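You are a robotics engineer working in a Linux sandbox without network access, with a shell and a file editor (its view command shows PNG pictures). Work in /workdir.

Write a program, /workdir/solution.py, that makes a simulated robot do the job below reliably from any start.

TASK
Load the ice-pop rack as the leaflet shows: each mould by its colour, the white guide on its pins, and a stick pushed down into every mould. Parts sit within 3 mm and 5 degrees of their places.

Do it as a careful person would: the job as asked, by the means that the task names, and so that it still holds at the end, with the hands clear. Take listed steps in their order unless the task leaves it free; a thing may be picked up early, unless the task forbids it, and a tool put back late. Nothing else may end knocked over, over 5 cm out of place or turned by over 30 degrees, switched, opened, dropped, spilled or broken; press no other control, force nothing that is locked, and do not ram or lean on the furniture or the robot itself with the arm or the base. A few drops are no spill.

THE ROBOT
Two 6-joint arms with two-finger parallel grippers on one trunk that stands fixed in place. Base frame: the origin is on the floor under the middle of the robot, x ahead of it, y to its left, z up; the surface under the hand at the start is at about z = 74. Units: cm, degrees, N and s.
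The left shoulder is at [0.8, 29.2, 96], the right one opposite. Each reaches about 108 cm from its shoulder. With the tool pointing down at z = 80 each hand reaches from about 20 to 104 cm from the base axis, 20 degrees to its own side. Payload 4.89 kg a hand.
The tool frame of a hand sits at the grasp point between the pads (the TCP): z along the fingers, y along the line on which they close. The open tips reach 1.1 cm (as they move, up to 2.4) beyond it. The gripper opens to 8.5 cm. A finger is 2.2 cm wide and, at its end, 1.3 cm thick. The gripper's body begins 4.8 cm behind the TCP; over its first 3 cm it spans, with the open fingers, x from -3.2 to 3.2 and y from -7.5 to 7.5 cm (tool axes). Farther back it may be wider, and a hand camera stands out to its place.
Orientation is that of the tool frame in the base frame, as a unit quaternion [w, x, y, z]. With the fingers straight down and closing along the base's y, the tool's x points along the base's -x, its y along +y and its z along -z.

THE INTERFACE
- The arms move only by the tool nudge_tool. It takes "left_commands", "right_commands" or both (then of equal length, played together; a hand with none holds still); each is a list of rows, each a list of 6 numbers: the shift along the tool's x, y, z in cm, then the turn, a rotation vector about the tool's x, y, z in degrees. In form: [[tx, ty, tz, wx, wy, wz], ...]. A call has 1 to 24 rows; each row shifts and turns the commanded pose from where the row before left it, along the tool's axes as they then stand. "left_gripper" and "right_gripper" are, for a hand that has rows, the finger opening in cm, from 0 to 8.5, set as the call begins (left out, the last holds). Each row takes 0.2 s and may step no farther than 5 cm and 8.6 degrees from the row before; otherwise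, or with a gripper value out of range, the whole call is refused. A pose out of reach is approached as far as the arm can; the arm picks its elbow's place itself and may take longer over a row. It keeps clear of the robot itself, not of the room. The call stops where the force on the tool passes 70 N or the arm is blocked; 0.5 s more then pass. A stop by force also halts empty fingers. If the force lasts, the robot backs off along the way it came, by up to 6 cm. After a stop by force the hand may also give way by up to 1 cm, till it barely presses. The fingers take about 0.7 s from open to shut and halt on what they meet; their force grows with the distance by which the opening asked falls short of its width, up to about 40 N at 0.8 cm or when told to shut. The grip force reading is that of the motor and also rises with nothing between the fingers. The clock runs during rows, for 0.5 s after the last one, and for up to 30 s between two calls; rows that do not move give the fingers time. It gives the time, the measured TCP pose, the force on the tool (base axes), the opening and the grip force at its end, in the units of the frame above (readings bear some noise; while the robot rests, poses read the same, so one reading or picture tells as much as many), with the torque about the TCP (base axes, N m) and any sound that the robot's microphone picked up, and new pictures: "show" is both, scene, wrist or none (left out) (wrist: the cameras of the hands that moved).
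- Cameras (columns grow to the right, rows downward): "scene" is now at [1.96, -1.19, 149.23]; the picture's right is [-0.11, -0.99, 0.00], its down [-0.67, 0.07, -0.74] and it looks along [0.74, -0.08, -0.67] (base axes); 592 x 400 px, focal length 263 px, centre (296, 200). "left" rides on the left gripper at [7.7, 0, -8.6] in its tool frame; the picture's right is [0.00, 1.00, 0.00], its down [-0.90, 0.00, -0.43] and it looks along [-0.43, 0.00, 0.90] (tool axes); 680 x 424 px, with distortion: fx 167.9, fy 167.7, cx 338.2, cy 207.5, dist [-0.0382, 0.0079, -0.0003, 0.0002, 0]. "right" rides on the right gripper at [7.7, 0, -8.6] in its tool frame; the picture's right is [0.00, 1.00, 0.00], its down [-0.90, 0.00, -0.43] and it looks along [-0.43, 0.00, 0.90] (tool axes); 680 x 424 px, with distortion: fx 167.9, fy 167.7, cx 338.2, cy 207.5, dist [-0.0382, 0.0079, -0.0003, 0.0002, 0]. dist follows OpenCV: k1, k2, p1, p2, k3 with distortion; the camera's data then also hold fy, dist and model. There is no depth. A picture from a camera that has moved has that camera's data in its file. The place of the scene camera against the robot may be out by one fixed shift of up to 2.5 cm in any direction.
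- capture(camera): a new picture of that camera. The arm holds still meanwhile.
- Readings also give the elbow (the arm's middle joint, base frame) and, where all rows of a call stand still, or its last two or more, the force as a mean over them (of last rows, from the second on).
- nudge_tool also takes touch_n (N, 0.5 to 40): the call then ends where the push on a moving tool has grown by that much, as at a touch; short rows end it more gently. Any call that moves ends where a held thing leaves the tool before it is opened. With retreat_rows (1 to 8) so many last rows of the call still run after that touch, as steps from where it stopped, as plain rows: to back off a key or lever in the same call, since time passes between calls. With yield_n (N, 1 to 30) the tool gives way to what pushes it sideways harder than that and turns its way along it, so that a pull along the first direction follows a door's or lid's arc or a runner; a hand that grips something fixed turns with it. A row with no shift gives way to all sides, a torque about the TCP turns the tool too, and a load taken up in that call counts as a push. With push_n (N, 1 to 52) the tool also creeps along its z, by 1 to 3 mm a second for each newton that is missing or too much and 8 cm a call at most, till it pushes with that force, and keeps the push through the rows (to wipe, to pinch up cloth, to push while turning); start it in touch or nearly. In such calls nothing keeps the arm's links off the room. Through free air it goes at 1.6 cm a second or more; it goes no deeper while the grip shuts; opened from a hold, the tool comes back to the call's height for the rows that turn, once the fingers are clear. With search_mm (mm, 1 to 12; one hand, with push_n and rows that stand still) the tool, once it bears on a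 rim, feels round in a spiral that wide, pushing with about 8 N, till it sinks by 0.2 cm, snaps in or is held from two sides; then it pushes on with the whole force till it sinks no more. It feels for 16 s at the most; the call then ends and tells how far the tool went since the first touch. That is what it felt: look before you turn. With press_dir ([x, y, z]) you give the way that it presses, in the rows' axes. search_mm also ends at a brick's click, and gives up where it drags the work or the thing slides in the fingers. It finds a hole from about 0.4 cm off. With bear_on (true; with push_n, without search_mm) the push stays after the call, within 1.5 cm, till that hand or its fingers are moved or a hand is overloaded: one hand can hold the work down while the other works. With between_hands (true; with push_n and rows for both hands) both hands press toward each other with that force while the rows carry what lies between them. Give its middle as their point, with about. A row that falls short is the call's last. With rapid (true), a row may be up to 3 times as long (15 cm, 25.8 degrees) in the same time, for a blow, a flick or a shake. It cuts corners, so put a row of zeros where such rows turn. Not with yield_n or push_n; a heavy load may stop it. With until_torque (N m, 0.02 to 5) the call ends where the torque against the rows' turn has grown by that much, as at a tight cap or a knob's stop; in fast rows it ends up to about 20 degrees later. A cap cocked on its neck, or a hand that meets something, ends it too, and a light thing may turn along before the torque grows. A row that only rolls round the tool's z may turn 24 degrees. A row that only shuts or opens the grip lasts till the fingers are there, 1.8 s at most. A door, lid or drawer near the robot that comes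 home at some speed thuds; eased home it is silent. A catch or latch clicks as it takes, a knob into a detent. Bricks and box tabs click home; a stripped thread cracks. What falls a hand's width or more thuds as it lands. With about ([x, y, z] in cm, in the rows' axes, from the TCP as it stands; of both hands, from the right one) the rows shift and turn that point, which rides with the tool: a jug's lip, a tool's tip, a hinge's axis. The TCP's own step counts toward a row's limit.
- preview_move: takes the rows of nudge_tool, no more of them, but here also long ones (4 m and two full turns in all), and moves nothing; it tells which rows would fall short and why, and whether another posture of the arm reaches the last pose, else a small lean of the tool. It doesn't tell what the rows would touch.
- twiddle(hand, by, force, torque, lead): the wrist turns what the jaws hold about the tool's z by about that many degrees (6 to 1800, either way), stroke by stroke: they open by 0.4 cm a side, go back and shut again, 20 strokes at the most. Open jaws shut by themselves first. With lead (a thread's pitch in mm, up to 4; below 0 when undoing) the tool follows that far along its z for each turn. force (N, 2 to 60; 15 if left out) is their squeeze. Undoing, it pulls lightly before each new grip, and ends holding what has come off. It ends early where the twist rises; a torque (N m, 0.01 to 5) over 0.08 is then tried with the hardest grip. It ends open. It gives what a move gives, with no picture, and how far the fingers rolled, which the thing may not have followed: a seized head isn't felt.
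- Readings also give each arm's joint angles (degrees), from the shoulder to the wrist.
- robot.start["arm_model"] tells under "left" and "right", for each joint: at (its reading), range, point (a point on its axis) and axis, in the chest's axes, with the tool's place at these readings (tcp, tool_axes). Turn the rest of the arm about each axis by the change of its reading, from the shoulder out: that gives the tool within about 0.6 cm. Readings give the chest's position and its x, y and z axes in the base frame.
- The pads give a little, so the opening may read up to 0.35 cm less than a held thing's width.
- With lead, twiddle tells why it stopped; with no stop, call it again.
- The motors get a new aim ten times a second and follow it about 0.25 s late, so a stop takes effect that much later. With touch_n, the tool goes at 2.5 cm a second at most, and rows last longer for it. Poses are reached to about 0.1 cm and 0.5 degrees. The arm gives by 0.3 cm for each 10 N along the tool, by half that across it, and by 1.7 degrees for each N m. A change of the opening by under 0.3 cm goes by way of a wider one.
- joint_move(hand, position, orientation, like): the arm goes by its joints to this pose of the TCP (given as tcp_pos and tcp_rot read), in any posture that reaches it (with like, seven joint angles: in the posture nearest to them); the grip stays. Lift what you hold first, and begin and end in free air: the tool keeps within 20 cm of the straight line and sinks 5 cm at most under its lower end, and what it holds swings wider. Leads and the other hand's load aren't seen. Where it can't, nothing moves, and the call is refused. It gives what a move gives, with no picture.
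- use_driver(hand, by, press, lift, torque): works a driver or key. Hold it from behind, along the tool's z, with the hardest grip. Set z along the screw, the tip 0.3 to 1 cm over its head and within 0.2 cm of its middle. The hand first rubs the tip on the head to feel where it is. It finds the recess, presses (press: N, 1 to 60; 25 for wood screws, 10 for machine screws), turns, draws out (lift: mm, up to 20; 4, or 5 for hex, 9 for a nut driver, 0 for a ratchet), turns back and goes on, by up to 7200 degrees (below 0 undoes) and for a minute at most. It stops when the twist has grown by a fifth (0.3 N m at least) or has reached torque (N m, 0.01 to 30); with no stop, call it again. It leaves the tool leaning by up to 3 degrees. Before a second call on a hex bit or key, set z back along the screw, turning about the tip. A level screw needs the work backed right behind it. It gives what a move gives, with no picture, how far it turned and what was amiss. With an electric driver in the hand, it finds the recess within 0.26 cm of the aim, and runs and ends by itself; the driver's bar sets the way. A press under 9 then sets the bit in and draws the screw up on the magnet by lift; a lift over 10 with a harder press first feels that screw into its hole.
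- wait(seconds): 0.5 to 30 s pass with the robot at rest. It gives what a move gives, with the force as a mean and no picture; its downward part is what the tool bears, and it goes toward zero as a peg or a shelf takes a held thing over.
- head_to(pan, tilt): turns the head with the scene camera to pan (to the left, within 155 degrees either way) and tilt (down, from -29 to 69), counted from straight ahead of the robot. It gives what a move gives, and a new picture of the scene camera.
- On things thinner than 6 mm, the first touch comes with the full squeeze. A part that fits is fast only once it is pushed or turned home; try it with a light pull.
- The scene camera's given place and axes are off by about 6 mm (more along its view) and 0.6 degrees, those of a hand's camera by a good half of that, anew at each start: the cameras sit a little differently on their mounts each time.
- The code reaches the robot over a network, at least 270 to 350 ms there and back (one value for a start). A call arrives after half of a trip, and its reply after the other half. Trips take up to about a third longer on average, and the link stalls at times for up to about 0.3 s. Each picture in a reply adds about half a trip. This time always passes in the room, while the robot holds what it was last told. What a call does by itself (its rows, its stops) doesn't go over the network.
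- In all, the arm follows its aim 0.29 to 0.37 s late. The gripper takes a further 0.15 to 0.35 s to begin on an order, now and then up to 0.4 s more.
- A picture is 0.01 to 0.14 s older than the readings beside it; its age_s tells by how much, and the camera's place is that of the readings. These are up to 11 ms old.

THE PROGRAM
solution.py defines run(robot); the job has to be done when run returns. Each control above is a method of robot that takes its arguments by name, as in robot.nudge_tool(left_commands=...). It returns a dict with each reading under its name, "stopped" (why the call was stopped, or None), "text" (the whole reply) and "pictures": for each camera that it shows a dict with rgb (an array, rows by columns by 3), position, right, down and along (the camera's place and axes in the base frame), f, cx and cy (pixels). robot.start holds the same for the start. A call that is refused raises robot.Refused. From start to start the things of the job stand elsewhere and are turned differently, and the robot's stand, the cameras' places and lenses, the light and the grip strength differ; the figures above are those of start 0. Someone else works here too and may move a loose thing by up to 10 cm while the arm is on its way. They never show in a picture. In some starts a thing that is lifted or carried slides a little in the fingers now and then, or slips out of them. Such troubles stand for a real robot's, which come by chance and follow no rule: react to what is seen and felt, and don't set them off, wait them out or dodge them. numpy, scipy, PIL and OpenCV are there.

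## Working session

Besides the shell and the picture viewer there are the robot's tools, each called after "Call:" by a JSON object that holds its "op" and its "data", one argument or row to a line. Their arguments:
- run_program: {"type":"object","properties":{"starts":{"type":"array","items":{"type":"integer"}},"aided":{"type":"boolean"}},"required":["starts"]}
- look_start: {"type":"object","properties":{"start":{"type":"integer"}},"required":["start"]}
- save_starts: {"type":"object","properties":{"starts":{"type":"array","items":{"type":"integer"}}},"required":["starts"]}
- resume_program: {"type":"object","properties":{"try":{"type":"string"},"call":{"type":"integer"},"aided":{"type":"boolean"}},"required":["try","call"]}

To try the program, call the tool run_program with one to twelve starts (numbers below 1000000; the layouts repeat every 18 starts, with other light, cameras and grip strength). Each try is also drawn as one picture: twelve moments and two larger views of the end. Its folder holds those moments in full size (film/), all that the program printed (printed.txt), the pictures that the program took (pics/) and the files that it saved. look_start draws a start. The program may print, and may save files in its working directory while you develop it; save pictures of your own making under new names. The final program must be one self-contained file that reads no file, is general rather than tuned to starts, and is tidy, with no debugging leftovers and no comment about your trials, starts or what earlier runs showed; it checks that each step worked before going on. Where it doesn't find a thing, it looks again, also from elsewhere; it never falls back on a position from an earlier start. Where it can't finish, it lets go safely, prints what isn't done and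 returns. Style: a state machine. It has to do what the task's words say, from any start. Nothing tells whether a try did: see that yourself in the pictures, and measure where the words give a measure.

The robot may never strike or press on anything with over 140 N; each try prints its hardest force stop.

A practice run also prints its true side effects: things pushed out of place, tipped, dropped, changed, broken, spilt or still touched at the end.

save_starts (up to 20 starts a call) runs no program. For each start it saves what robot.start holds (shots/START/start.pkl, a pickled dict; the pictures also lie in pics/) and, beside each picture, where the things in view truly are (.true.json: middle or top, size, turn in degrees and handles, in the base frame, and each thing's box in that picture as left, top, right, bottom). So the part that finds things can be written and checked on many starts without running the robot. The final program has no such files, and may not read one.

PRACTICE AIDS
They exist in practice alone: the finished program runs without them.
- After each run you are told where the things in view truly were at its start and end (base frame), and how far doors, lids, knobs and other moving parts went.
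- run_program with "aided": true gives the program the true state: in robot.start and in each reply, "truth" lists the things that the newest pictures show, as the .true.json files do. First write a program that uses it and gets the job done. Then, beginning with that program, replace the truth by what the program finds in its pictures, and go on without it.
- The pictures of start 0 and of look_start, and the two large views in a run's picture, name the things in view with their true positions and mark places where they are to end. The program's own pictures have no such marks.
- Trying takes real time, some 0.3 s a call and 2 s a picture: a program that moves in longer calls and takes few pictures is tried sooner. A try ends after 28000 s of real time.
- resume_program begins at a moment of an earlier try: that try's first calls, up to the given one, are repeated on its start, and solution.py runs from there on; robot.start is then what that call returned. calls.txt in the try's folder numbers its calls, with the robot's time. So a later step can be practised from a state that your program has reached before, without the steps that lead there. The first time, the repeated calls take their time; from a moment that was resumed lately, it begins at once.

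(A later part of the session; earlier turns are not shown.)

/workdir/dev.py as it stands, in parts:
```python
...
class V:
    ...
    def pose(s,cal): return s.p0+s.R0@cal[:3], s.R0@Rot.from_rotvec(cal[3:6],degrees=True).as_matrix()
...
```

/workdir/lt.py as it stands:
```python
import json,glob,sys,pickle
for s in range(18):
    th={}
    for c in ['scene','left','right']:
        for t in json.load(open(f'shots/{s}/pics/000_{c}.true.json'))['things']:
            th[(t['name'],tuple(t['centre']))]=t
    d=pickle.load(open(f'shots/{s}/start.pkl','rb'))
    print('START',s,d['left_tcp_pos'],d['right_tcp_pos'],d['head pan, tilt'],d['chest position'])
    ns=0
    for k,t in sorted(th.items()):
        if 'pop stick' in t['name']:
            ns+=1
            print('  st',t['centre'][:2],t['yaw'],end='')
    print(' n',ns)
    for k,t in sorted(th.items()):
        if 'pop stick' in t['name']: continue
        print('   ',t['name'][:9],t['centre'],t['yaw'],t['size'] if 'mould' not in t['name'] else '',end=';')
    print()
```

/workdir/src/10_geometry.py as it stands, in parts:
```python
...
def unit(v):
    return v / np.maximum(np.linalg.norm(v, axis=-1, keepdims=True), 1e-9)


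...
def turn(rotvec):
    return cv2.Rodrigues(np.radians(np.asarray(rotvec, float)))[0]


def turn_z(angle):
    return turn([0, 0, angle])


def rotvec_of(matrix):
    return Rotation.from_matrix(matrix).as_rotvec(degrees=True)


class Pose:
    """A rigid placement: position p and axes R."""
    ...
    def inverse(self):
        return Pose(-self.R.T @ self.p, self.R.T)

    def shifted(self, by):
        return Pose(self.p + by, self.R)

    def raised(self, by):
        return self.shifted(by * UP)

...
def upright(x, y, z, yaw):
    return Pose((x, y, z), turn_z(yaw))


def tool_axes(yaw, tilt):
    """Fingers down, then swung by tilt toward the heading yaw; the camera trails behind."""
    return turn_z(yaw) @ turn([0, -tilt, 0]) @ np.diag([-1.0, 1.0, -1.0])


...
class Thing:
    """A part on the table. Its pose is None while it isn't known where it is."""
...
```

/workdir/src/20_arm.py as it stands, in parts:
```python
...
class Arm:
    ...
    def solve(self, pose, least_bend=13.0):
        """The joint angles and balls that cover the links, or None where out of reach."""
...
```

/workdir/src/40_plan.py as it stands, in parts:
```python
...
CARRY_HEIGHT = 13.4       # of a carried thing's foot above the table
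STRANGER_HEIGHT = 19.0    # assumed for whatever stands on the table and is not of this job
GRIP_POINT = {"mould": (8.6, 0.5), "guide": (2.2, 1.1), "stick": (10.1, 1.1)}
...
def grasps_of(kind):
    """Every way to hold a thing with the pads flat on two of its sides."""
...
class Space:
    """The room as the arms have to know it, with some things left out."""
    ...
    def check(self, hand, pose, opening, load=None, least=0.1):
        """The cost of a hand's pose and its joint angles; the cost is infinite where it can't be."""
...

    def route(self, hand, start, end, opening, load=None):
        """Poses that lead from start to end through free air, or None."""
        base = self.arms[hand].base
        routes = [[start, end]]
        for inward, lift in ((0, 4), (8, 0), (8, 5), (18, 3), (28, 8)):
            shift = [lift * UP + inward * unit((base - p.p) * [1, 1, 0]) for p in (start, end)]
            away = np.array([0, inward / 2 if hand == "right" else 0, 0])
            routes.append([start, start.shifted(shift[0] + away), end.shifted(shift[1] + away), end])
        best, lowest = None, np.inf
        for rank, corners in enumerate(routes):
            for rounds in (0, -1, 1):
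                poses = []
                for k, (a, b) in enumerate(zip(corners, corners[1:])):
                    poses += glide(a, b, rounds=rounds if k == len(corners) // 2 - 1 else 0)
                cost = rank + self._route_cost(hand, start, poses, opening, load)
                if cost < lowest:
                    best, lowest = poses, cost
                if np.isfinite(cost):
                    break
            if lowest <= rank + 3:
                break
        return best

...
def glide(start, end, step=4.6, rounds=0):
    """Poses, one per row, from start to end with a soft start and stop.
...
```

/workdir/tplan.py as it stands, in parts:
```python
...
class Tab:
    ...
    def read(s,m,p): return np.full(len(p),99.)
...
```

View /tmp/a.png

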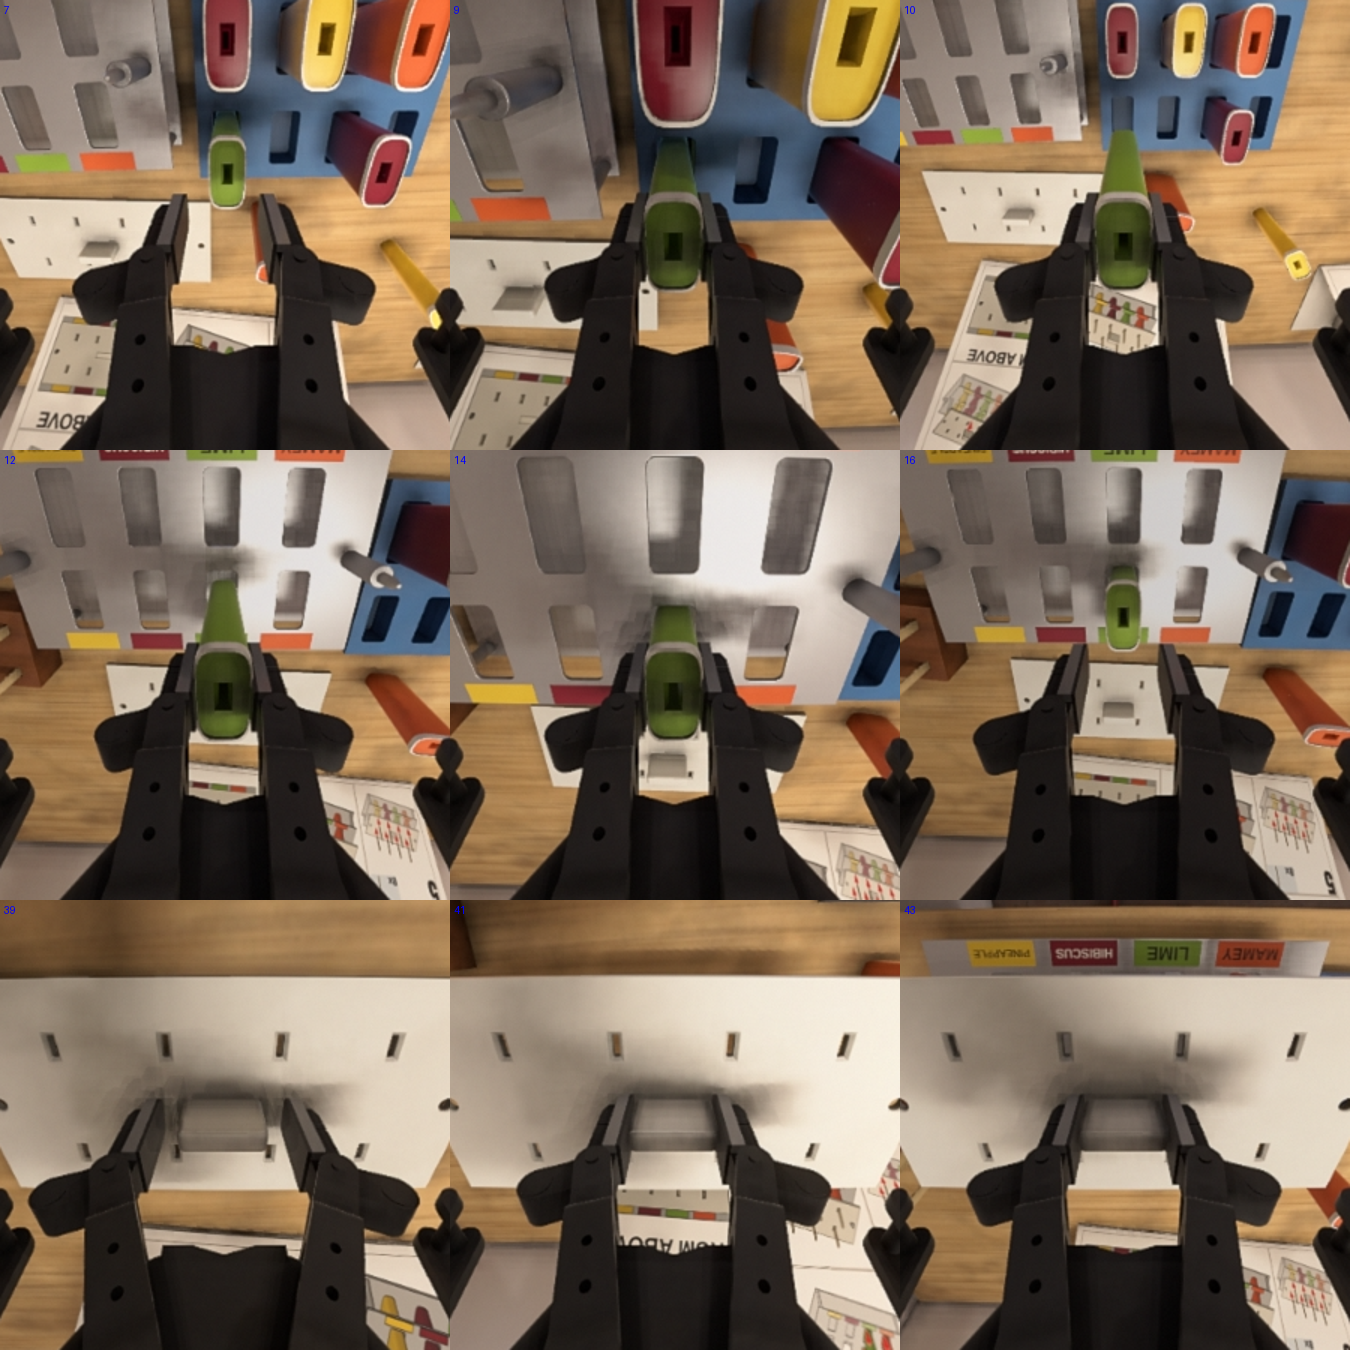

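View /tmp/b.png

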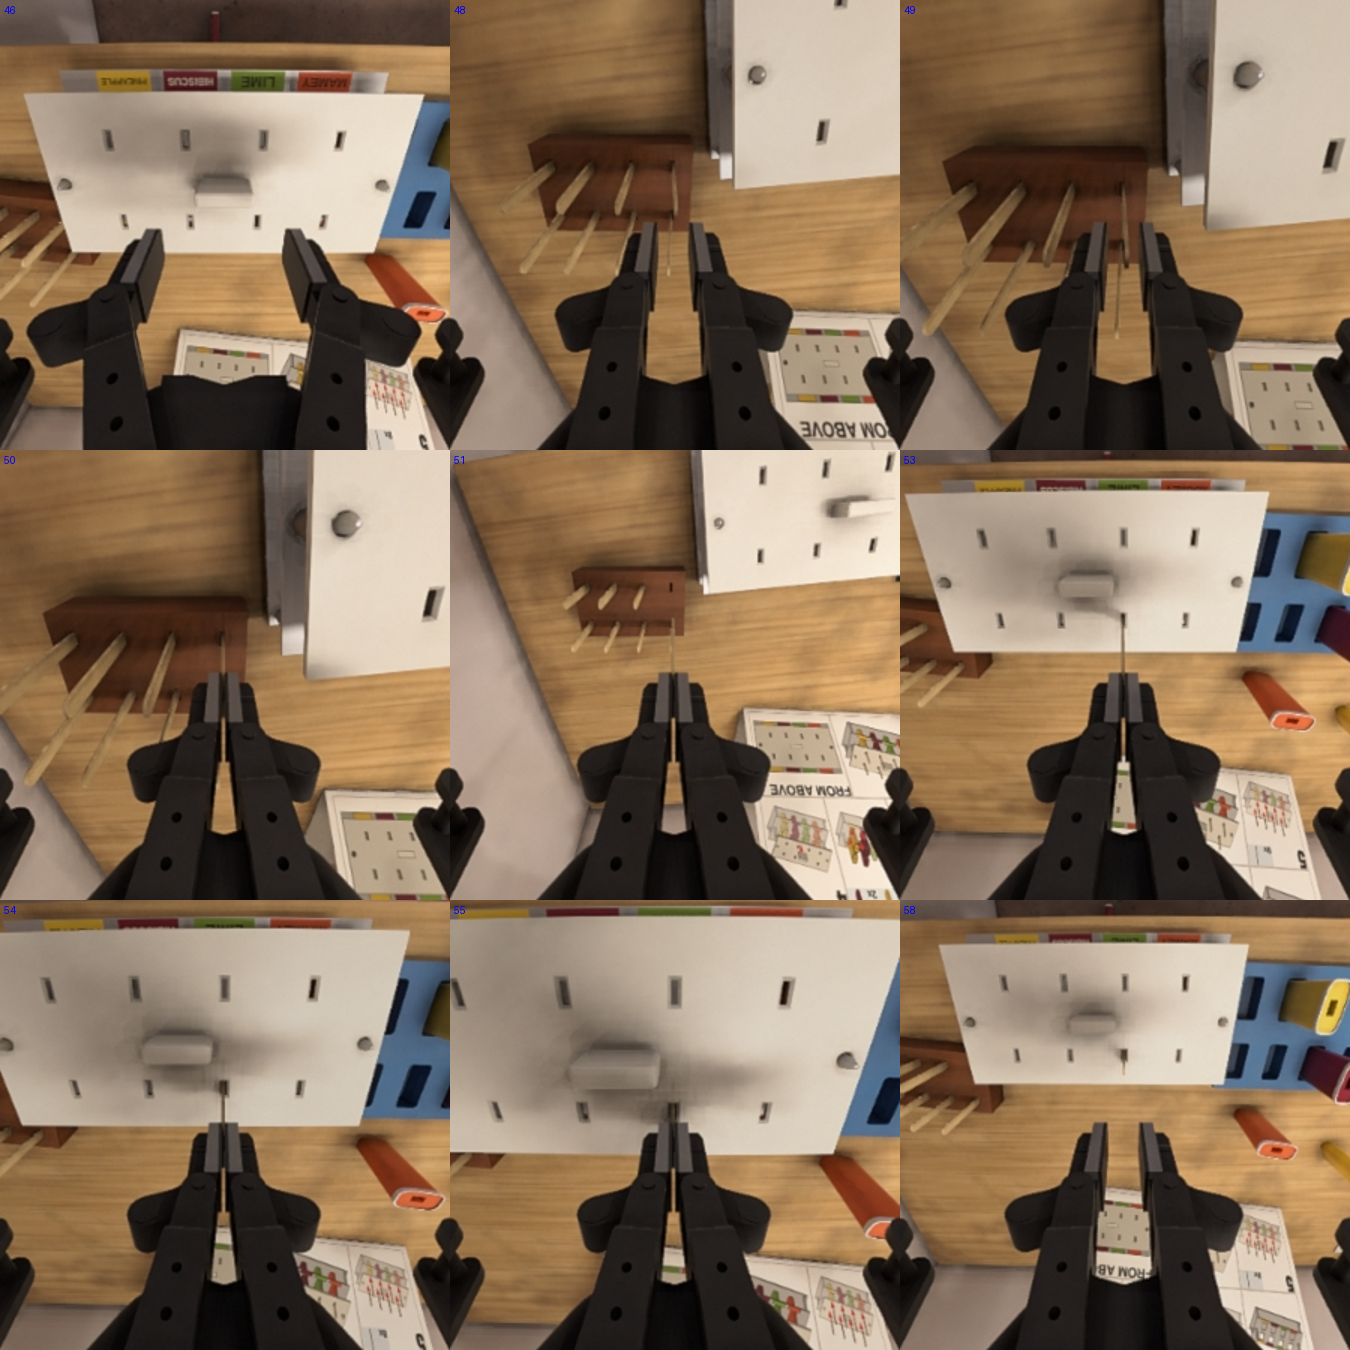

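```bash
cd /workdir && cat > lay.py <<'E'
import json,pickle,time,sys
def layout(s):
    th={}
    for c in ['scene','left','right']:
        for t in json.load(open(f'shots/{s}/pics/000_{c}.true.json'))['things']: th[(t['name'],tuple(t['centre']))]=t
    T=list(th.values()); P=lambda t,o=0: upright(*t['centre'][:2],t['foot_top_z'][0],t['yaw']+o)
    rack=[Thing('rack',P(t)) for t in T if 'rack' in t['name']][0]; guide=[Thing('guide',P(t)) for t in T if 'guide' in t['name']][0]
    moulds=[Thing('mould',P(t,90),t['name'].split()[0]) for t in T if 'mould' in t['name']]
    st=[t for t in T if 'pop stick' in t['name']]; R=turn_z(st[0]['yaw']); loc=np.array([t['centre'] for t in st])@R
    hp=Pose(R@[loc[:,0].min()+5.4,(loc[:,1].min()+loc[:,1].max())/2,74],R); holder=Thing('holder',hp)
    sticks=[Thing('stick',hp@upright(u,v,.7,90)) for u in HOLDER_COLUMNS for v in HOLDER_ROWS]
    return rack,guide,holder,moulds,sticks
E
cat > t6.py <<'E'
exec(''.join(open(f'src/{n}.py').read() for n in ('10_geometry','20_arm','40_plan')))
exec(open('lay.py').read())
np.set_printoptions(precision=1,suppress=True)
d=pickle.load(open('shots/16/start.pkl','rb')); arms={h:Arm(h,d) for h in HANDS}
print(arms['left'].ranges, arms['left'].base)
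for a in arms.values(): a.ranges=a.ranges*1.0; a.ranges[5]=(-200,200)
for s in range(18):
    rack,guide,holder,moulds,sticks=layout(s)
    print(s,'rack',rack.pose.p[:2],round(rack.pose.yaw),'guide',guide.pose.p[:2],round(guide.pose.yaw),'holder',holder.pose.p[:2],round(holder.pose.yaw))
    if s not in (3,14): continue
    for g in grasps_of('guide'):
        r=[arms[g.hand].solve(p@g.tool,5) for p in (guide.pose,guide.pose.raised(13.4),rack.pose.raised(10.2))]
        if r[0]: print('  ',g.hand,round((guide.pose@g.tool).yaw),round(np.degrees(np.arcsin(-g.tool.R[2,0]))),[x[0][[2,5]] if x else None for x in r])
E
python3 t6.py
```

```text
[[-170.  170.]
 [ -95.  112.]
 [   2.  164.]
 [ -66.  273.]
 [-170.  170.]
 [-175.  175.]] [ 6. 42. 96.]
0 rack [ 76.9 -21.3] -88 guide [ 94.7 -20. ] -90 holder [ 78.2 -47.3] -87
1 rack [ 75.8 -21.6] -84 guide [ 97.8 -26. ] -78 holder [ 77.4 -51.3] -93
2 rack [ 76.4 -18.7] -91 guide [ 96.8 -25.1] -93 holder [ 81.2 -41.6] -85
3 rack [ 82.9 -12.9] -98 guide [102.7  -2.1] -93 holder [ 80.9 -40.2] -101
   left -3 55 [array([ 9. , 10.4]), array([20.9, 10.4]), array([63.6, 14.7])]
   left 177 -55 [array([   9. , -169.6]), array([  20.9, -169.6]), array([  63.6, -165.3])]
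   right -3 40 [array([ 6.3, 16.7]), array([ 5.7, 16.7]), array([87.1, 18.8])]
   right -3 45 [array([16. , 15.7]), array([19. , 15.7]), array([88.9, 17.9])]
   right -3 50 [array([19.7, 14.6]), array([24.8, 14.6]), array([90.2, 16.8])]
   right -3 55 [array([20.8, 13.3]), array([28.1, 13.3]), array([90.9, 15.4])]
   right 177 -55 [array([  20.8, -166.7]), array([  28.1, -166.7]), array([  90.9, -164.6])]
   right 177 -50 [array([  19.7, -165.4]), array([  24.8, -165.4]), array([  90.2, -163.2])]
   right 177 -45 [array([  16. , -164.3]), array([  19. , -164.3]), array([  88.9, -162.1])]
   right 177 -40 [array([   6.3, -163.3]), array([   5.7, -163.3]), array([  87.1, -161.2])]
4 rack [ 75.5 -13.2] -89 guide [ 95.1 -11.8] 98 holder [ 82.1 -40.7] -60
5 rack [ 70.8 -11.9] -94 guide [ 89.1 -12. ] -89 holder [ 80.3 -34.7] -91
6 rack [ 71.1 -17.5] -83 guide [ 93.1 -14.3] -88 holder [ 80.4 -43.4] -80
7 rack [ 64.7 -12.5] -90 guide [ 85.8 -10.3] -93 holder [ 73.7 -35.4] -96
8 rack [ 71.7 -20.8] -90 guide [ 90. -22.] -90 holder [ 76.9 -44.7] -80
9 rack [ 65.6 -18.6] -92 guide [ 83.4 -14.9] -92 holder [ 76.5 -42.9] -87
10 rack [ 81.4 -27.6] -91 guide [104.  -28.6] -93 holder [ 89.1 -52.9] -111
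11 rack [ 77.4 -28.9] -90 guide [ 94.4 -26.2] -90 holder [ 93.2 -50. ] -99
12 rack [ 67.5 -26.2] -89 guide [ 85. -27.] -90 holder [ 62.8 -53.8] -100
13 rack [ 66.3 -21.1] -96 guide [ 86.8 -26.4] -95 holder [ 66.9 -49.8] -73
14 rack [ 86.4 -17.5] -94 guide [105.  -18.1] -87 holder [ 88.  -44.7] -53
   right 3 25 [array([11.3,  3.1]), None, array([75.8, 12.3])]
   right 3 30 [array([24.7,  3. ]), array([20.1,  3. ]), array([79.5, 12.1])]
   right 3 35 [array([32. ,  2.9]), array([30.3,  2.9]), array([82.7, 11.8])]
   right 3 40 [array([37. ,  2.8]), array([37.1,  2.8]), array([85.3, 11.3])]
   right 3 45 [array([40.4,  2.6]), array([42. ,  2.6]), array([87.4, 10.7])]
   right 3 50 [array([42.5,  2.4]), array([45.5,  2.4]), array([88.9, 10. ])]
   right 3 55 [array([43.5,  2.2]), array([47.8,  2.2]), array([89.8,  9.1])]
   right -177 -55 [array([  43.5, -177.8]), array([  47.8, -177.8]), array([  89.8, -170.9])]
   right -177 -50 [array([  42.5, -177.6]), array([  45.5, -177.6]), array([  88.9, -170. ])]
   right -177 -45 [array([  40.4, -177.4]), array([  42. , -177.4]), array([  87.4, -169.3])]
   right -177 -40 [array([  37. , -177.2]), array([  37.1, -177.2]), array([  85.3, -168.7])]
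   right -177 -35 [array([  32. , -177.1]), array([  30.3, -177.1]), array([  82.7, -168.2])]
   right -177 -30 [array([  24.7, -177. ]), array([  20.1, -177. ]), array([  79.5, -167.9])]
   right -177 -25 [array([  11.3, -176.9]), None, array([  75.8, -167.7])]
15 rack [ 73.  -13.6] -93 guide [ 91.4 -15.4] 84 holder [ 67.1 -40.5] -82
16 rack [ 76.5 -12.2] -88 guide [ 95. -12.] -90 holder [ 82.3 -34.8] -89
17 rack [ 77.3 -12.6] -95 guide [ 95.  -13.7] -92 holder [ 80.7 -36.3] -85
```

```bash
cd /workdir && cut -c1-200 runs/005_start7/printed.txt | grep -v truth | head -70; python3 -c "
import pickle
L=pickle.load(open('runs/005_start7/log.pkl','rb'))
print(L[13]['text']); print(L[13]['truth'][:2])"
```

```text
7 over [71.3  5.4 90. ] err [-0.08 -0.27 -0.09] [-0.11  0.    0.05] None [1.0, 0.0, -0.2] [0.02, 0.02, 0.02] 3.62 0.0 []
8 down [71.3  5.4 83.5] err [-0.05 -0.18 -0.08] [-0.11  0.    0.05] None [-0.2, 0.2, 0.0] [0.0, -0.03, -0.03] 3.62 0.1 []
9 shut [71.3  5.4 83.5] err [-0.05 -0.18 -0.09] [-0.11  0.    0.05] None [0.3, 0.7, 1.0] [0.01, 0.02, 0.02] 2.34 26.1 []
10 lift [71.3  5.4 97. ] err [-0.22  0.03 -0.08] [-0.11  0.    0.05] None [0.3, 0.0, -0.7] [-0.01, 0.04, 0.03] 2.34 25.5 []
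12 above [68.1  -9.75 89.8 ] err [-0.04  0.09  0.04] [ 0.11 -0.11  0.11] None [0.2, 1.3, -1.3] [-0.01, -0.02, 0.01] 2.34 25.4 []
13 in [68.1  -9.75 84.  ] err [-0.12 -0.01 -0.04] [0.11 0.   0.11] None [-0.1, 0.1, -1.0] [-0.02, 0.0, 0.0] 2.34 25.5 []
14 seat [68.1  -9.75 82.5 ] err [-0.1  -0.02  1.11] [0.11 0.   0.11] stopped in row 6 (right hand): the force on the tool changed by as much as was asked; the commanded pose now lies on the row's line
15 open [68.   -9.77 83.61] err [-0.01 -0.05  0.  ] [0. 0. 0.] None [0.0, 0.0, -0.3] [0.02, -0.03, 0.02] 3.57 0.0 []
16 up [68.1  -9.75 91.  ] err [ 0.02 -0.05 -0.17] [0. 0. 0.] None [-0.1, -0.2, 0.4] [0.02, 0.03, 0.0] 3.57 0.2 []
17 over [63.6 16.  90. ] err [-0.24  0.14 -0.34] [0.   0.   0.17] None [-0.3, -0.4, 0.1] [-0.01, 0.03, 0.0] 3.57 0.1 []
18 down [63.6 16.  83.5] err [-0.14  0.05 -0.19] [0.   0.   0.17] None [0.3, 0.2, 0.2] [-0.02, 0.04, -0.01] 3.57 0.1 []
19 shut [63.6 16.  83.5] err [-0.15  0.04 -0.17] [0.   0.   0.17] None [-1.1, 0.5, 0.3] [-0.01, -0.01, 0.01] 2.33 26.0 []
20 lift [63.6 16.  97. ] err [-0.02  0.1  -0.02] [0.   0.   0.17] None [0.0, -0.4, -0.2] [-0.04, -0.05, -0.03] 2.33 25.8 []
22 above [61.3  -3.95 89.8 ] err [0.01 0.12 0.13] [-0.23  0.34  0.  ] None [-0.4, -0.3, -1.1] [0.0, 0.0, -0.05] 2.33 25.6 []
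23 in [61.3  -3.95 84.  ] err [0.02 0.08 4.83] [-0.23  0.23  0.  ] stopped in row 5 (right hand): the force on the tool changed by as much as was asked; the commanded pose now lies on the row's line, 
24 seat [61.32 -3.87 87.33] err [ 0.   -0.05  1.49] [ 0.34 -0.11  0.11] stopped in row 3 (right hand): the force on the tool changed by as much as was asked; the commanded pose now lies on the row's l
25 open [61.32 -3.92 88.82] err [ 0.01 -0.08  0.01] [0. 0. 0.] None [0.1, -0.5, -0.3] [0.01, -0.01, 0.0] 3.57 0.2 []
26 up [61.3  -3.95 91.  ] err [-0.08 -0.04 -0.06] [0. 0. 0.] None [-0.1, 0.5, -0.3] [0.0, 0.01, 0.03] 3.57 0.1 []
27 over [63.3  5.6 90. ] err [-0.07 -0.01 -0.16] [-0.23  0.12 -0.18] None [0.0, 0.2, 0.5] [0.01, 0.0, -0.01] 3.57 0.0 []
28 down [63.3  5.6 83.5] err [-0.03 -0.07 -0.11] [-0.23  0.   -0.18] None [-0.1, 0.0, 0.7] [0.04, -0.01, 0.01] 3.57 0.0 []
29 shut [63.3  5.6 83.5] err [-0.03 -0.06 -0.1 ] [-0.23  0.   -0.18] None [1.8, -0.1, -0.6] [0.01, 0.01, 0.02] 2.3 25.7 []
30 lift [63.3  5.6 97. ] err [ 0.02  0.04 -0.05] [-0.23  0.   -0.18] None [-0.5, 0.4, -1.6] [-0.02, -0.05, -0.02] 2.3 26.1 []
32 above [ 61.7  -15.25  89.8 ] err [-0.07  0.17  0.2 ] [-0.34 -0.23 -0.34] None [0.0, 0.6, -0.8] [-0.03, 0.0, 0.0] 2.3 25.6 []
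33 in [ 61.7  -15.25  84.  ] err [0.   0.04 4.9 ] [-0.34 -0.34 -0.34] stopped in row 5 (right hand): the force on the tool changed by as much as was asked; the commanded pose now lies on the row's lin
34 seat [ 61.7  -15.21  87.4 ] err [-0.02 -0.05  1.5 ] [ 0.11 -0.    0.  ] stopped in row 3 (right hand): the force on the tool changed by as much as was asked; the commanded pose now lies on the row'
35 open [ 61.68 -15.26  88.9 ] err [0. 0. 0.] [-0.11  0.11 -0.  ] None [-0.1, 0.3, -0.1] [0.04, 0.02, 0.03] 3.66 0.1 ['heard: thud, thud, thud']
36 up [ 61.7  -15.25  91.  ] err [ 0.09 -0.02 -0.02] [-0.11  0.11 -0.  ] None [-0.4, -1.0, 0.1] [-0.04, 0.0, 0.01] 3.66 0.0 []
38 over guide [ 85.8 -10.3  83. ] err [-0.01  0.02 -0.23] [-0.11  0.12  0.14] None [-0.3, -0.6, 0.9] [0.0, -0.01, 0.05] 5.96 0.0 []
39 down [ 85.8 -10.3  77.3] err [-0.09  0.02 -0.12] [-0.11  0.12  0.14] None [0.4, 0.2, -0.3] [0.02, -0.02, -0.02] 5.96 0.0 []
40 shut [ 85.8 -10.3  77.3] err [-0.09  0.01 -0.11] [-0.11  0.12  0.14] None [-0.3, -0.9, 1.0] [-0.08, -0.13, -0.05] 4.01 25.8 []
41 lift [ 85.8 -10.3  91. ] err [-0.12 -0.01 -0.18] [-0.11  0.12  0.14] None [-0.8, 0.6, -2.2] [-0.01, 0.0, 0.04] 4.01 25.6 []
43 above [ 64.7 -12.5  89.6] err [ 0.09 -0.18 -0.06] [0.11 0.11 0.  ] None [0.2, 0.5, -1.1] [0.01, 0.0, 0.02] 4.01 26.1 []
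44 seat [ 64.7 -12.5  86. ] err [-0.07 -0.01  1.41] [0.   0.11 0.23] stopped in row 14 (right hand): the force on the tool changed by as much as was asked; the commanded pose now lies on the row's lin
45 open [ 64.63 -12.51  87.41] err [0.   0.01 0.01] [ 0.11  0.   -0.  ] None [-0.7, 0.3, 0.6] [0.03, 0.0, 0.02] 6.05 0.1 []
46 up [ 64.7 -12.5  94. ] err [ 0.06 -0.08 -0.07] [ 0.11  0.   -0.  ] None [0.7, -0.3, -0.4] [0.02, -0.01, 0.0] 6.05 0.1 []
48 over [ 71.8 -29.8  91. ] err [ 0.11 -0.08 -0.03] [0.01 0.11 0.27] None [0.4, -0.7, -0.3] [0.02, 0.06, 0.01] 1.59 0.1 []
49 down [ 71.8 -29.8  86.3] err [ 0.16 -0.08 -0.09] [0.01 0.11 0.27] None [-0.4, -0.5, -0.8] [0.02, 0.0, -0.02] 1.59 0.0 []
50 shut [ 71.8 -29.8  86.3] err [ 0.16 -0.08 -0.08] [-0.11  0.12 -0.19] None [-0.1, -0.8, -0.1] [-0.01, 0.02, -0.04] 0.21 19.3 []
51 lift [ 71.8 -29.8 102. ] err [ 0.17  0.07 -0.04] [ 0.01  0.11 -0.19] None [-1.0, 0.8, 0.0] [-0.02, -0.01, 0.0] 0.21 19.3 []
53 above [68.1  -9.75 97.2 ] err [-0.05  0.04  0.03] [-0.23  0.   -0.11] None [-0.4, -0.4, -0.5] [-0.04, 0.0, 0.01] 0.21 19.1 []
54 in [68.1  -9.75 93.  ] err [ 0.1  -0.05 -0.08] [-0.23  0.11 -0.11] None [-0.3, 0.6, -0.4] [0.02, -0.06, -0.01] 0.21 19.6 []
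55 seat [68.1  -9.75 87.5 ] err [ 0.06 -0.02  2.02] [-0.23  0.   -0.11] stopped in row 14 (right hand): the force on the tool changed by as much as was asked; the commanded pose now lies on the row's 
56 more [68.16 -9.77 88.52] err [0.   0.05 1.  ] [0. 0. 0.] stopped in row 6 (right hand): the force on the tool changed by as much as was asked; the commanded pose now lies on the row's line, as far 
57 open [68.16 -9.72 89.52] err [-0.07 -0.02  0.  ] [ 0.    0.11 -0.  ] None [0.4, 0.5, 0.0] [-0.02, 0.0, 0.0] 1.59 0.0 []
58 up [ 68.1   -9.75 101.  ] err [ 0.11 -0.08 -0.07] [ 0.    0.11 -0.  ] None [0.0, 0.2, -0.6] [-0.02, 0.01, 0.01] 1.59 0.0 []
60 over [ 71.4 -33.4  91. ] err [ 0.31 -0.16 -0.16] [0.   0.   0.04] None [-0.4, -0.1, -0.3] [0.01, 0.02, 0.0] 1.59 0.1 []
61 down [ 71.4 -33.4  86.3] err [ 0.17  0.03 -0.08] [0.   0.   0.04] None [0.0, 0.7, -0.4] [-0.02, -0.03, -0.01] 1.59 0.1 []
62 shut [ 71.4 -33.4  86.3] err [ 0.17  0.   -0.07] [-0.23  0.01  0.04] None [0.0, -0.5, 0.0] [-0.08, 0.03, -0.02] 0.2 19.9 []
63 lift [ 71.4 -33.4 102. ] err [ 0.15 -0.04 -0.19] [0.   0.   0.04] None [0.5, 0.1, -0.7] [-0.05, 0.01, 0.0] 0.2 19.9 []
65 above [61.3 -4.1 97.2] err [0.07 0.03 0.07] [0.   0.11 0.11] None [0.6, 0.0, -0.1] [-0.04, 0.03, 0.01] 0.2 19.4 []
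66 in [61.3 -4.1 93. ] err [ 0.06 -0.07 -0.04] [0.   0.   0.11] None [0.9, 0.2, 0.4] [-0.03, -0.07, 0.01] 0.2 19.7 []
67 seat [61.3 -4.1 87.5] err [ 0.09 -0.08  2.03] [0.   0.   0.11] stopped in row 14 (right hand): the force on the tool changed by as much as was asked; the commanded pose now lies on the row's line, 
68 more [61.39 -4.18 88.53] err [0. 0. 1.] [0. 0. 0.] stopped in row 6 (right hand): the force on the tool changed by as much as was asked; the commanded pose now lies on the row's line, as far along 
69 open [61.39 -4.18 89.53] err [-0.11  0.01 -0.02] [0. 0. 0.] None [0.6, -0.2, -0.5] [0.01, 0.0, 0.0] 1.61 0.0 []
70 up [ 61.3  -4.1 101. ] err [-0.05 -0.05 -0.1 ] [ 0.23  0.23 -0.  ] None [0.1, 0.4, -0.2] [0.0, 0.03, 0.01] 1.61 0.1 []
72 over [ 76.7 -30.6  91. ] err [-0.16  0.04 -0.13] [0.36 0.21 0.04] None [-0.4, 0.5, 0.5] [-0.01, 0.02, 0.0] 1.61 0.1 []
73 down [ 76.7 -30.6  86.3] err [-0.18  0.03 -0.13] [0.36 0.21 0.04] None [0.5, -0.3, -0.1] [0.05, 0.03, -0.02] 1.61 0.0 []
74 shut [ 76.7 -30.6  86.3] err [-0.18  0.03 -0.12] [0.36 0.21 0.04] None [0.0, 0.6, -0.9] [0.03, -0.03, 0.02] 0.2 20.1 []
75 lift [ 76.7 -30.6 102. ] err [-0.11  0.04 -0.16] [0.36 0.21 0.04] None [0.0, 0.7, 0.4] [0.01, -0.02, -0.02] 0.2 20.1 []
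77 above [ 61.6  -15.25  97.2 ] err [ 0.03 -0.09 -0.07] [ 0.11  0.11 -0.11] None [0.5, 0.2, -0.6] [0.01, 0.0, 0.01] 0.2 19.9 []
78 in [ 61.6  -15.25  93.  ] err [-0.04  0.01  3.18] [ 0.11  0.23 -0.11] stopped in row 6 (right hand): the force on the tool changed by as much as was asked; the commanded pose now lies on the row's 
79 seat [ 61.6  -15.25  87.5 ] err [-0.25  0.08  0.03] [0.   0.34 0.  ] None [-6.7, -0.1, 2.7] [0.02, 0.21, 0.0] 0.2 20.3 []
80 more [ 61.6  -15.25  86.5 ] err [-0.3   0.05  0.71] [0. 0. 0.] stopped in row 9 (right hand): the force on the tool changed by as much as was asked; the commanded pose now lies on the row's line, a
81 open [ 61.3  -15.2   87.21] err [0.23 0.01 0.03] [0. 0. 0.] None [-0.5, -0.2, 0.8] [0.01, -0.01, -0.02] 1.59 0.3 []
82 up [ 61.6  -15.25 101.  ] err [ 0.12 -0.18  0.18] [0. 0. 0.] None [0.2, 0.4, -0.2] [0.01, 0.01, 0.0] 1.59 0.0 []
time: 42.2
left_tcp_pos: [49.87, 44.89, 107.79]
left_tcp_rot: [0.0, 0.0, 1.0, 0.0]
left_contact_force: [0.3, 0.1, -0.4]
left_mean force: [-0.16, -0.13, 0.01]
left_wrist_torque: [0.0, 0.03, 0.01]
left_opening: 8.52
left_gripper_force: 0.0
left_joint angles: [-21.5, -9.3, 0.0, 108.0, 98.7, 90.0, -21.5]
left_elbow: [-0.29, 38.63, 137.78]
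right_tcp_pos: [67.98, -9.76, 83.96]
right_tcp_rot: [0.0, -0.001, 1.0, 0.001]
right_contact_force: [-0.1, 0.1, -1.0]
right_mean force: [0.3, 0.0, -1.18]
right_wrist_torque: [-0.02, 0.0, 0.0]
right_opening: 2.34
right_gripper_force: 25.5
right_joint angles: [16.4, 37.4, 0.0, 86.0, 123.5, 89.9, 16.3]
right_elbow: [30.54, -34.06, 130.05]
right joints allow a turn about the tool's z of: [150.0, -190.0]
chest position: [-0.01, -0.01, 96.0]
chest axes: [[1.0, 0.0, 0.0], [0.0, 1.0, 0.0], [0.0, 0.0, 1.0]]
head pan, tilt: [-0.3, 45.5]
[{'name': 'ice-pop rack', 'centre': [64.7, -12.5, 79.9], 'size': [27.0, 16.0, 11.8], 'yaw': -90.0, 'tilt': 0, 'foot_top_z': [74.0, 85.8]}, {'name': 'mamey mould', 'centre': [81.4, 10.2, 78.7], 'size': [2.4, 5.2, 9.5], 'yaw': 170.0, 'tilt': 0, 'foot_top_z': [74.0, 83.5]}]
```

```bash
cd /workdir && df -h . /tmp | cat; free -g; ls runs/005_start7 runs/005_start7/pics | head -30; du -sh runs/*; head -c 600 runs/005_start7/pics/008_right.json; head -20 runs/005_start7/calls.txt | cut -c1-200; python3 lt.py | grep START
```

```text
Filesystem      Size  Used Avail Use% Mounted on
/dev/vda        252G  1.6G   80G   2% /
/dev/vda        252G  1.6G   80G   2% /
               total        used        free      shared  buff/cache   available
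Mem:               3           0           3           0           0           3
Swap:              0           0           0
runs/005_start7:
calls.txt
film
film.png
log.pkl
pics
printed.txt
solution.py

runs/005_start7/pics:
000_left.json
000_left.png
000_right.json
000_right.png
000_scene.json
000_scene.png
002_right.json
002_right.png
004_right.json
004_right.png
005_right.json
005_right.png
007_right.json
007_right.png
008_right.json
008_right.png
010_right.json
010_right.png
011_right.json
011_right.png
1.1M	runs/002_start1
48M	runs/003_start16
5.6M	runs/004_start16
84M	runs/005_start7
{"position": [52.03, -24.63, 96.3], "right": [-0.0043, 1.0, 0.0012], "down": [0.7602, 0.0024, 0.6496], "along": [0.6496, 0.0037, -0.7602], "f": 167.9, "cx": 338.2, "cy": 207.5, "fy": 167.7, "dist": [-0.0382, 0.0079, -0.0003, 0.0002, 0], "model": "radial", "age_s": 0.081}1 2.7 s nudge_tool
2 5.7 s nudge_tool
3 9.5 s nudge_tool
4 13.3 s nudge_tool
5 17.0 s nudge_tool
6 20.8 s nudge_tool
7 23.5 s nudge_tool
8 26.4 s nudge_tool
9 28.7 s nudge_tool
10 31.1 s nudge_tool
11 34.1 s nudge_tool
12 36.4 s nudge_tool
13 38.2 s nudge_tool
14 42.2 s nudge_tool
15 44.4 s nudge_tool
16 46.8 s nudge_tool
17 48.6 s nudge_tool
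18 51.5 s nudge_tool
19 53.9 s nudge_tool
20 56.5 s nudge_tool
START 0 [55.61, 7.19, 106.9] [64.55, -47.44, 101.41] [-6.4, 42.2] [-0.02, 0.02, 95.99]
START 1 [54.78, 11.91, 100.5] [52.83, -47.08, 110.55] [-4.4, 43.1] [0.0, -0.0, 96.0]
START 2 [54.64, 12.46, 102.79] [57.27, -37.77, 102.96] [3.5, 36.0] [-0.0, 0.0, 96.01]
START 3 [60.74, 16.7, 107.92] [62.54, -34.24, 102.48] [-2.6, 41.6] [0.0, 0.01, 96.0]
START 4 [62.52, 16.03, 108.75] [69.47, -34.69, 99.84] [-3.3, 42.0] [-0.0, 0.01, 95.99]
START 5 [64.43, 20.68, 106.39] [64.42, -36.53, 108.42] [-0.5, 43.2] [0.01, 0.02, 96.01]
START 6 [54.98, 10.88, 106.38] [49.4, -36.12, 104.83] [-9.2, 44.9] [0.01, -0.0, 96.02]
START 7 [60.19, 19.08, 105.94] [53.26, -33.55, 107.93] [-0.3, 45.5] [-0.01, -0.01, 96.0]
START 8 [55.2, 9.66, 102.55] [59.45, -42.54, 108.15] [-8.4, 44.4] [-0.02, 0.02, 95.99]
START 9 [47.15, 5.27, 110.56] [66.57, -45.12, 99.8] [-6.1, 46.4] [-0.01, -0.0, 96.0]
START 10 [55.85, 4.88, 107.15] [54.78, -45.41, 110.69] [-12.6, 41.8] [-0.0, -0.01, 96.0]
START 11 [55.97, 2.88, 106.98] [54.74, -42.58, 108.0] [-7.3, 43.1] [0.0, 0.01, 96.0]
START 12 [63.28, -0.61, 101.13] [24.4, -60.95, 101.64] [-15.1, 47.5] [0.01, 0.01, 95.99]
START 13 [54.9, 11.38, 100.51] [48.78, -36.11, 101.44] [-13.1, 46.8] [-0.01, -0.01, 96.02]
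START 14 [55.61, 6.8, 106.41] [60.02, -34.3, 109.7] [-7.1, 40.7] [-0.01, 0.01, 95.98]
START 15 [55.51, 7.64, 106.34] [48.18, -28.63, 106.62] [-6.4, 45.3] [-0.02, -0.0, 95.99]
START 16 [60.62, 12.41, 106.09] [47.4, -29.91, 100.39] [-3.3, 42.3] [0.01, -0.02, 96.0]
START 17 [61.23, 13.96, 107.78] [53.26, -29.08, 109.37] [-4.8, 43.4] [0.0, -0.01, 95.98]
```

```bash
cd /workdir && cat > src/50_rig.py <<'E'

# ----------------------------------------------------------------------------- the robot

ROWS_PER_CALL = 24


class Rig:
    """The robot, moved through poses of its tools in the base frame."""

    def __init__(self, robot):
        self.robot, self.reading = robot, robot.start
        self.aim = {hand: self.pose(hand) for hand in HANDS}

    def pose(self, hand):
        w, x, y, z = self.reading[f"{hand}_tcp_rot"]
        return Pose(self.reading[f"{hand}_tcp_pos"], Rotation.from_quat([x, y, z, w]).as_matrix())

    def opening(self, hand):
        return self.reading[f"{hand}_opening"]

    def follow(self, hand, poses, rest=0, opening=None, touch=None, look=False):
        """Play a row for each pose and then rest; True where the hand got to the last pose."""
        start = self.aim[hand]
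        aims = [start] + poses + (poses[-1:] or [start]) * rest
        steps = [a.inverse() @ b for a, b in zip(aims, aims[1:])]
        rows = [[round(float(v), 5) for v in (*s.p, *rotvec_of(s.R))] for s in steps]
        options = {f"{hand}_gripper": opening, "touch_n": touch}
        options = {name: float(value) for name, value in options.items() if value is not None}
        while rows:
            batch, rows = rows[:ROWS_PER_CALL], rows[ROWS_PER_CALL:]
            show = "wrist" if look and not rows else "none"
            self.reading = self.robot.nudge_tool(**{f"{hand}_commands": batch}, show=show, **options)
            options.pop(f"{hand}_gripper", None)
            if self.reading["stopped"]:
                break
        return self._track_aim(hand, start, aims[-1], rest)

    def _track_aim(self, hand, start, end, rest):
        """Keep the aim equal to the robot's commanded pose, which no reading gives."""
        now, stopped = self.pose(hand), self.reading["stopped"]
        slip = rotvec_of(end.R.T @ now.R)
        if stopped and "row's line" in stopped:
            way = unit(end.p - start.p)
            self.aim[hand] = start.shifted(way * ((now.p - start.p) @ way))
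        elif stopped or np.linalg.norm(now.p - end.p) > 2.0 or np.linalg.norm(slip) > 5.0:
            self.aim[hand] = now
        else:
            trust = 0.3 if rest >= 2 else 0.0
            self.aim[hand] = Pose(end.p + trust * (now.p - end.p), end.R @ turn(trust * slip))
            return True
        return False

    def move(self, hand, pose, step=4.6, **options):
        return self.follow(hand, glide(self.aim[hand], pose, step), **options)

    def sink(self, hand, stages, touch):
        """Go straight down by stages of (depth, depth per row); True where nothing was touched."""
        poses = [self.aim[hand]]
        for depth, step in stages:
            count = math.ceil(depth / step - 1e-6)
            poses += [poses[-1].raised(-depth * (k + 1) / count) for k in range(count)]
        return self.follow(hand, poses[1:], rest=1, touch=touch)

    def set_fingers(self, hand, opening):
        self.follow(hand, [], rest=4, opening=opening)

    def picture(self, hand):
        """The picture that the last move brought, else a new one."""
        if hand not in (self.reading.get("pictures") or {}):
            self.follow(hand, [], rest=2, look=True)
        return self.reading["pictures"][hand]
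E
python3 - <<'E'
s=open('/workdir/src/40_plan.py').read()
s=s.replace('''    def route(self, hand''','''    def vantage(self, target, hands=HANDS, yaw=0, distance=22):
        """The hand and pose from which a hand camera sees the target best, or None."""
        best, lowest = None, np.inf
        for hand, swing, tilt, slant, extra in itertools.product(
                hands, (0, -20, 20, -40, 40), (0, 15, 30, 45), (5, -10, 22), (0, 6, 14)):
            cost = abs(swing) / 15 + tilt / 15 + abs(slant - 5) / 15 + extra / 4
            if cost >= lowest:
                continue
            axes = tool_axes(yaw + swing, tilt)
            sight = turn([0, -slant, 0])[:, 2]
            pose = Pose(target - axes @ (CAMERA_AT + (distance + extra) * sight), axes)
            if pose.p[2] > self.world.table_z + LOOK_HEIGHT:
                cost += self.check(hand, pose, FULL_OPENING, least=1.5)[0]
                if cost < lowest:
                    best, lowest = (hand, pose), cost
        return best

    def route(self, hand''')
s=s.replace('''STRANGER_HEIGHT = 19.0 ''','''LOOK_HEIGHT = 19.0        # the least of an empty hand that looks round
STRANGER_HEIGHT = 19.0 ''')
open('/workdir/src/40_plan.py','w').write(s)
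E
mkdir -p dev && cat > dev/collect.py <<'E'

import pickle
class W:
    table=None; table_z=74
    def things(s): return []
def run(robot):
    rig=Rig(robot); arms={h:Arm(h,robot.start) for h in HANDS}; sp=Space(W(),arms); log=[]
    def go(h,p,look=True,tag=''):
        r=sp.route(h,rig.aim[h],p,8.5)
        if r is None: print('no route',h,p.p); return
        ok=rig.follow(h,r,rest=2 if look else 0,look=look)
        if not ok: print('short',h,p.p,rig.pose(h).p,rig.reading['stopped'])
        if look: rig.reading['tag']=tag; log.append(rig.reading)
    P=lambda x,y,z: Pose((x,y,z),tool_axes(0,0))
    T={}
    for t in robot.start['truth']: T.setdefault(t['name'].split()[-1],[]).append(t['centre'])
    go('right',P(42,-30,108),False)
    go('left',P(64,20,104),tag='over'); go('left',P(86,20,104),tag='over'); go('left',P(45,45,110),False)
    go('right',P(64,-20,104),tag='over'); go('right',P(86,-20,104),tag='over')
    for r in log:
        for t in r['truth']: T.setdefault(t['name'].split()[-1],[]).append(t['centre'])
    c=np.array(T['rack'][0])
    for yaw in (70,0,-70):
        v=sp.vantage(c,['right'],yaw,23)
        if v: go(*v,tag='rack')
    c=np.array(T['guide'][0]); v=sp.vantage(c,['right'],0,28)
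    if v: go(*v,tag='guide')
    go('right',P(42,-30,108),False)
    c=np.mean(np.unique(T['mould'],axis=0),0); c[2]=83.5
    for yaw in (70,0,-70):
        v=sp.vantage(c,['left'],yaw,21)
        if v: go(*v,tag='moulds')
    print(rig.reading['time'],len(log))
    pickle.dump([robot.start]+log,open('log.pkl','wb'))
E
cat src/10* src/20* src/40* src/50* dev/collect.py > solution.py; python3 -c "import solution"
```

```text
(no output)
```

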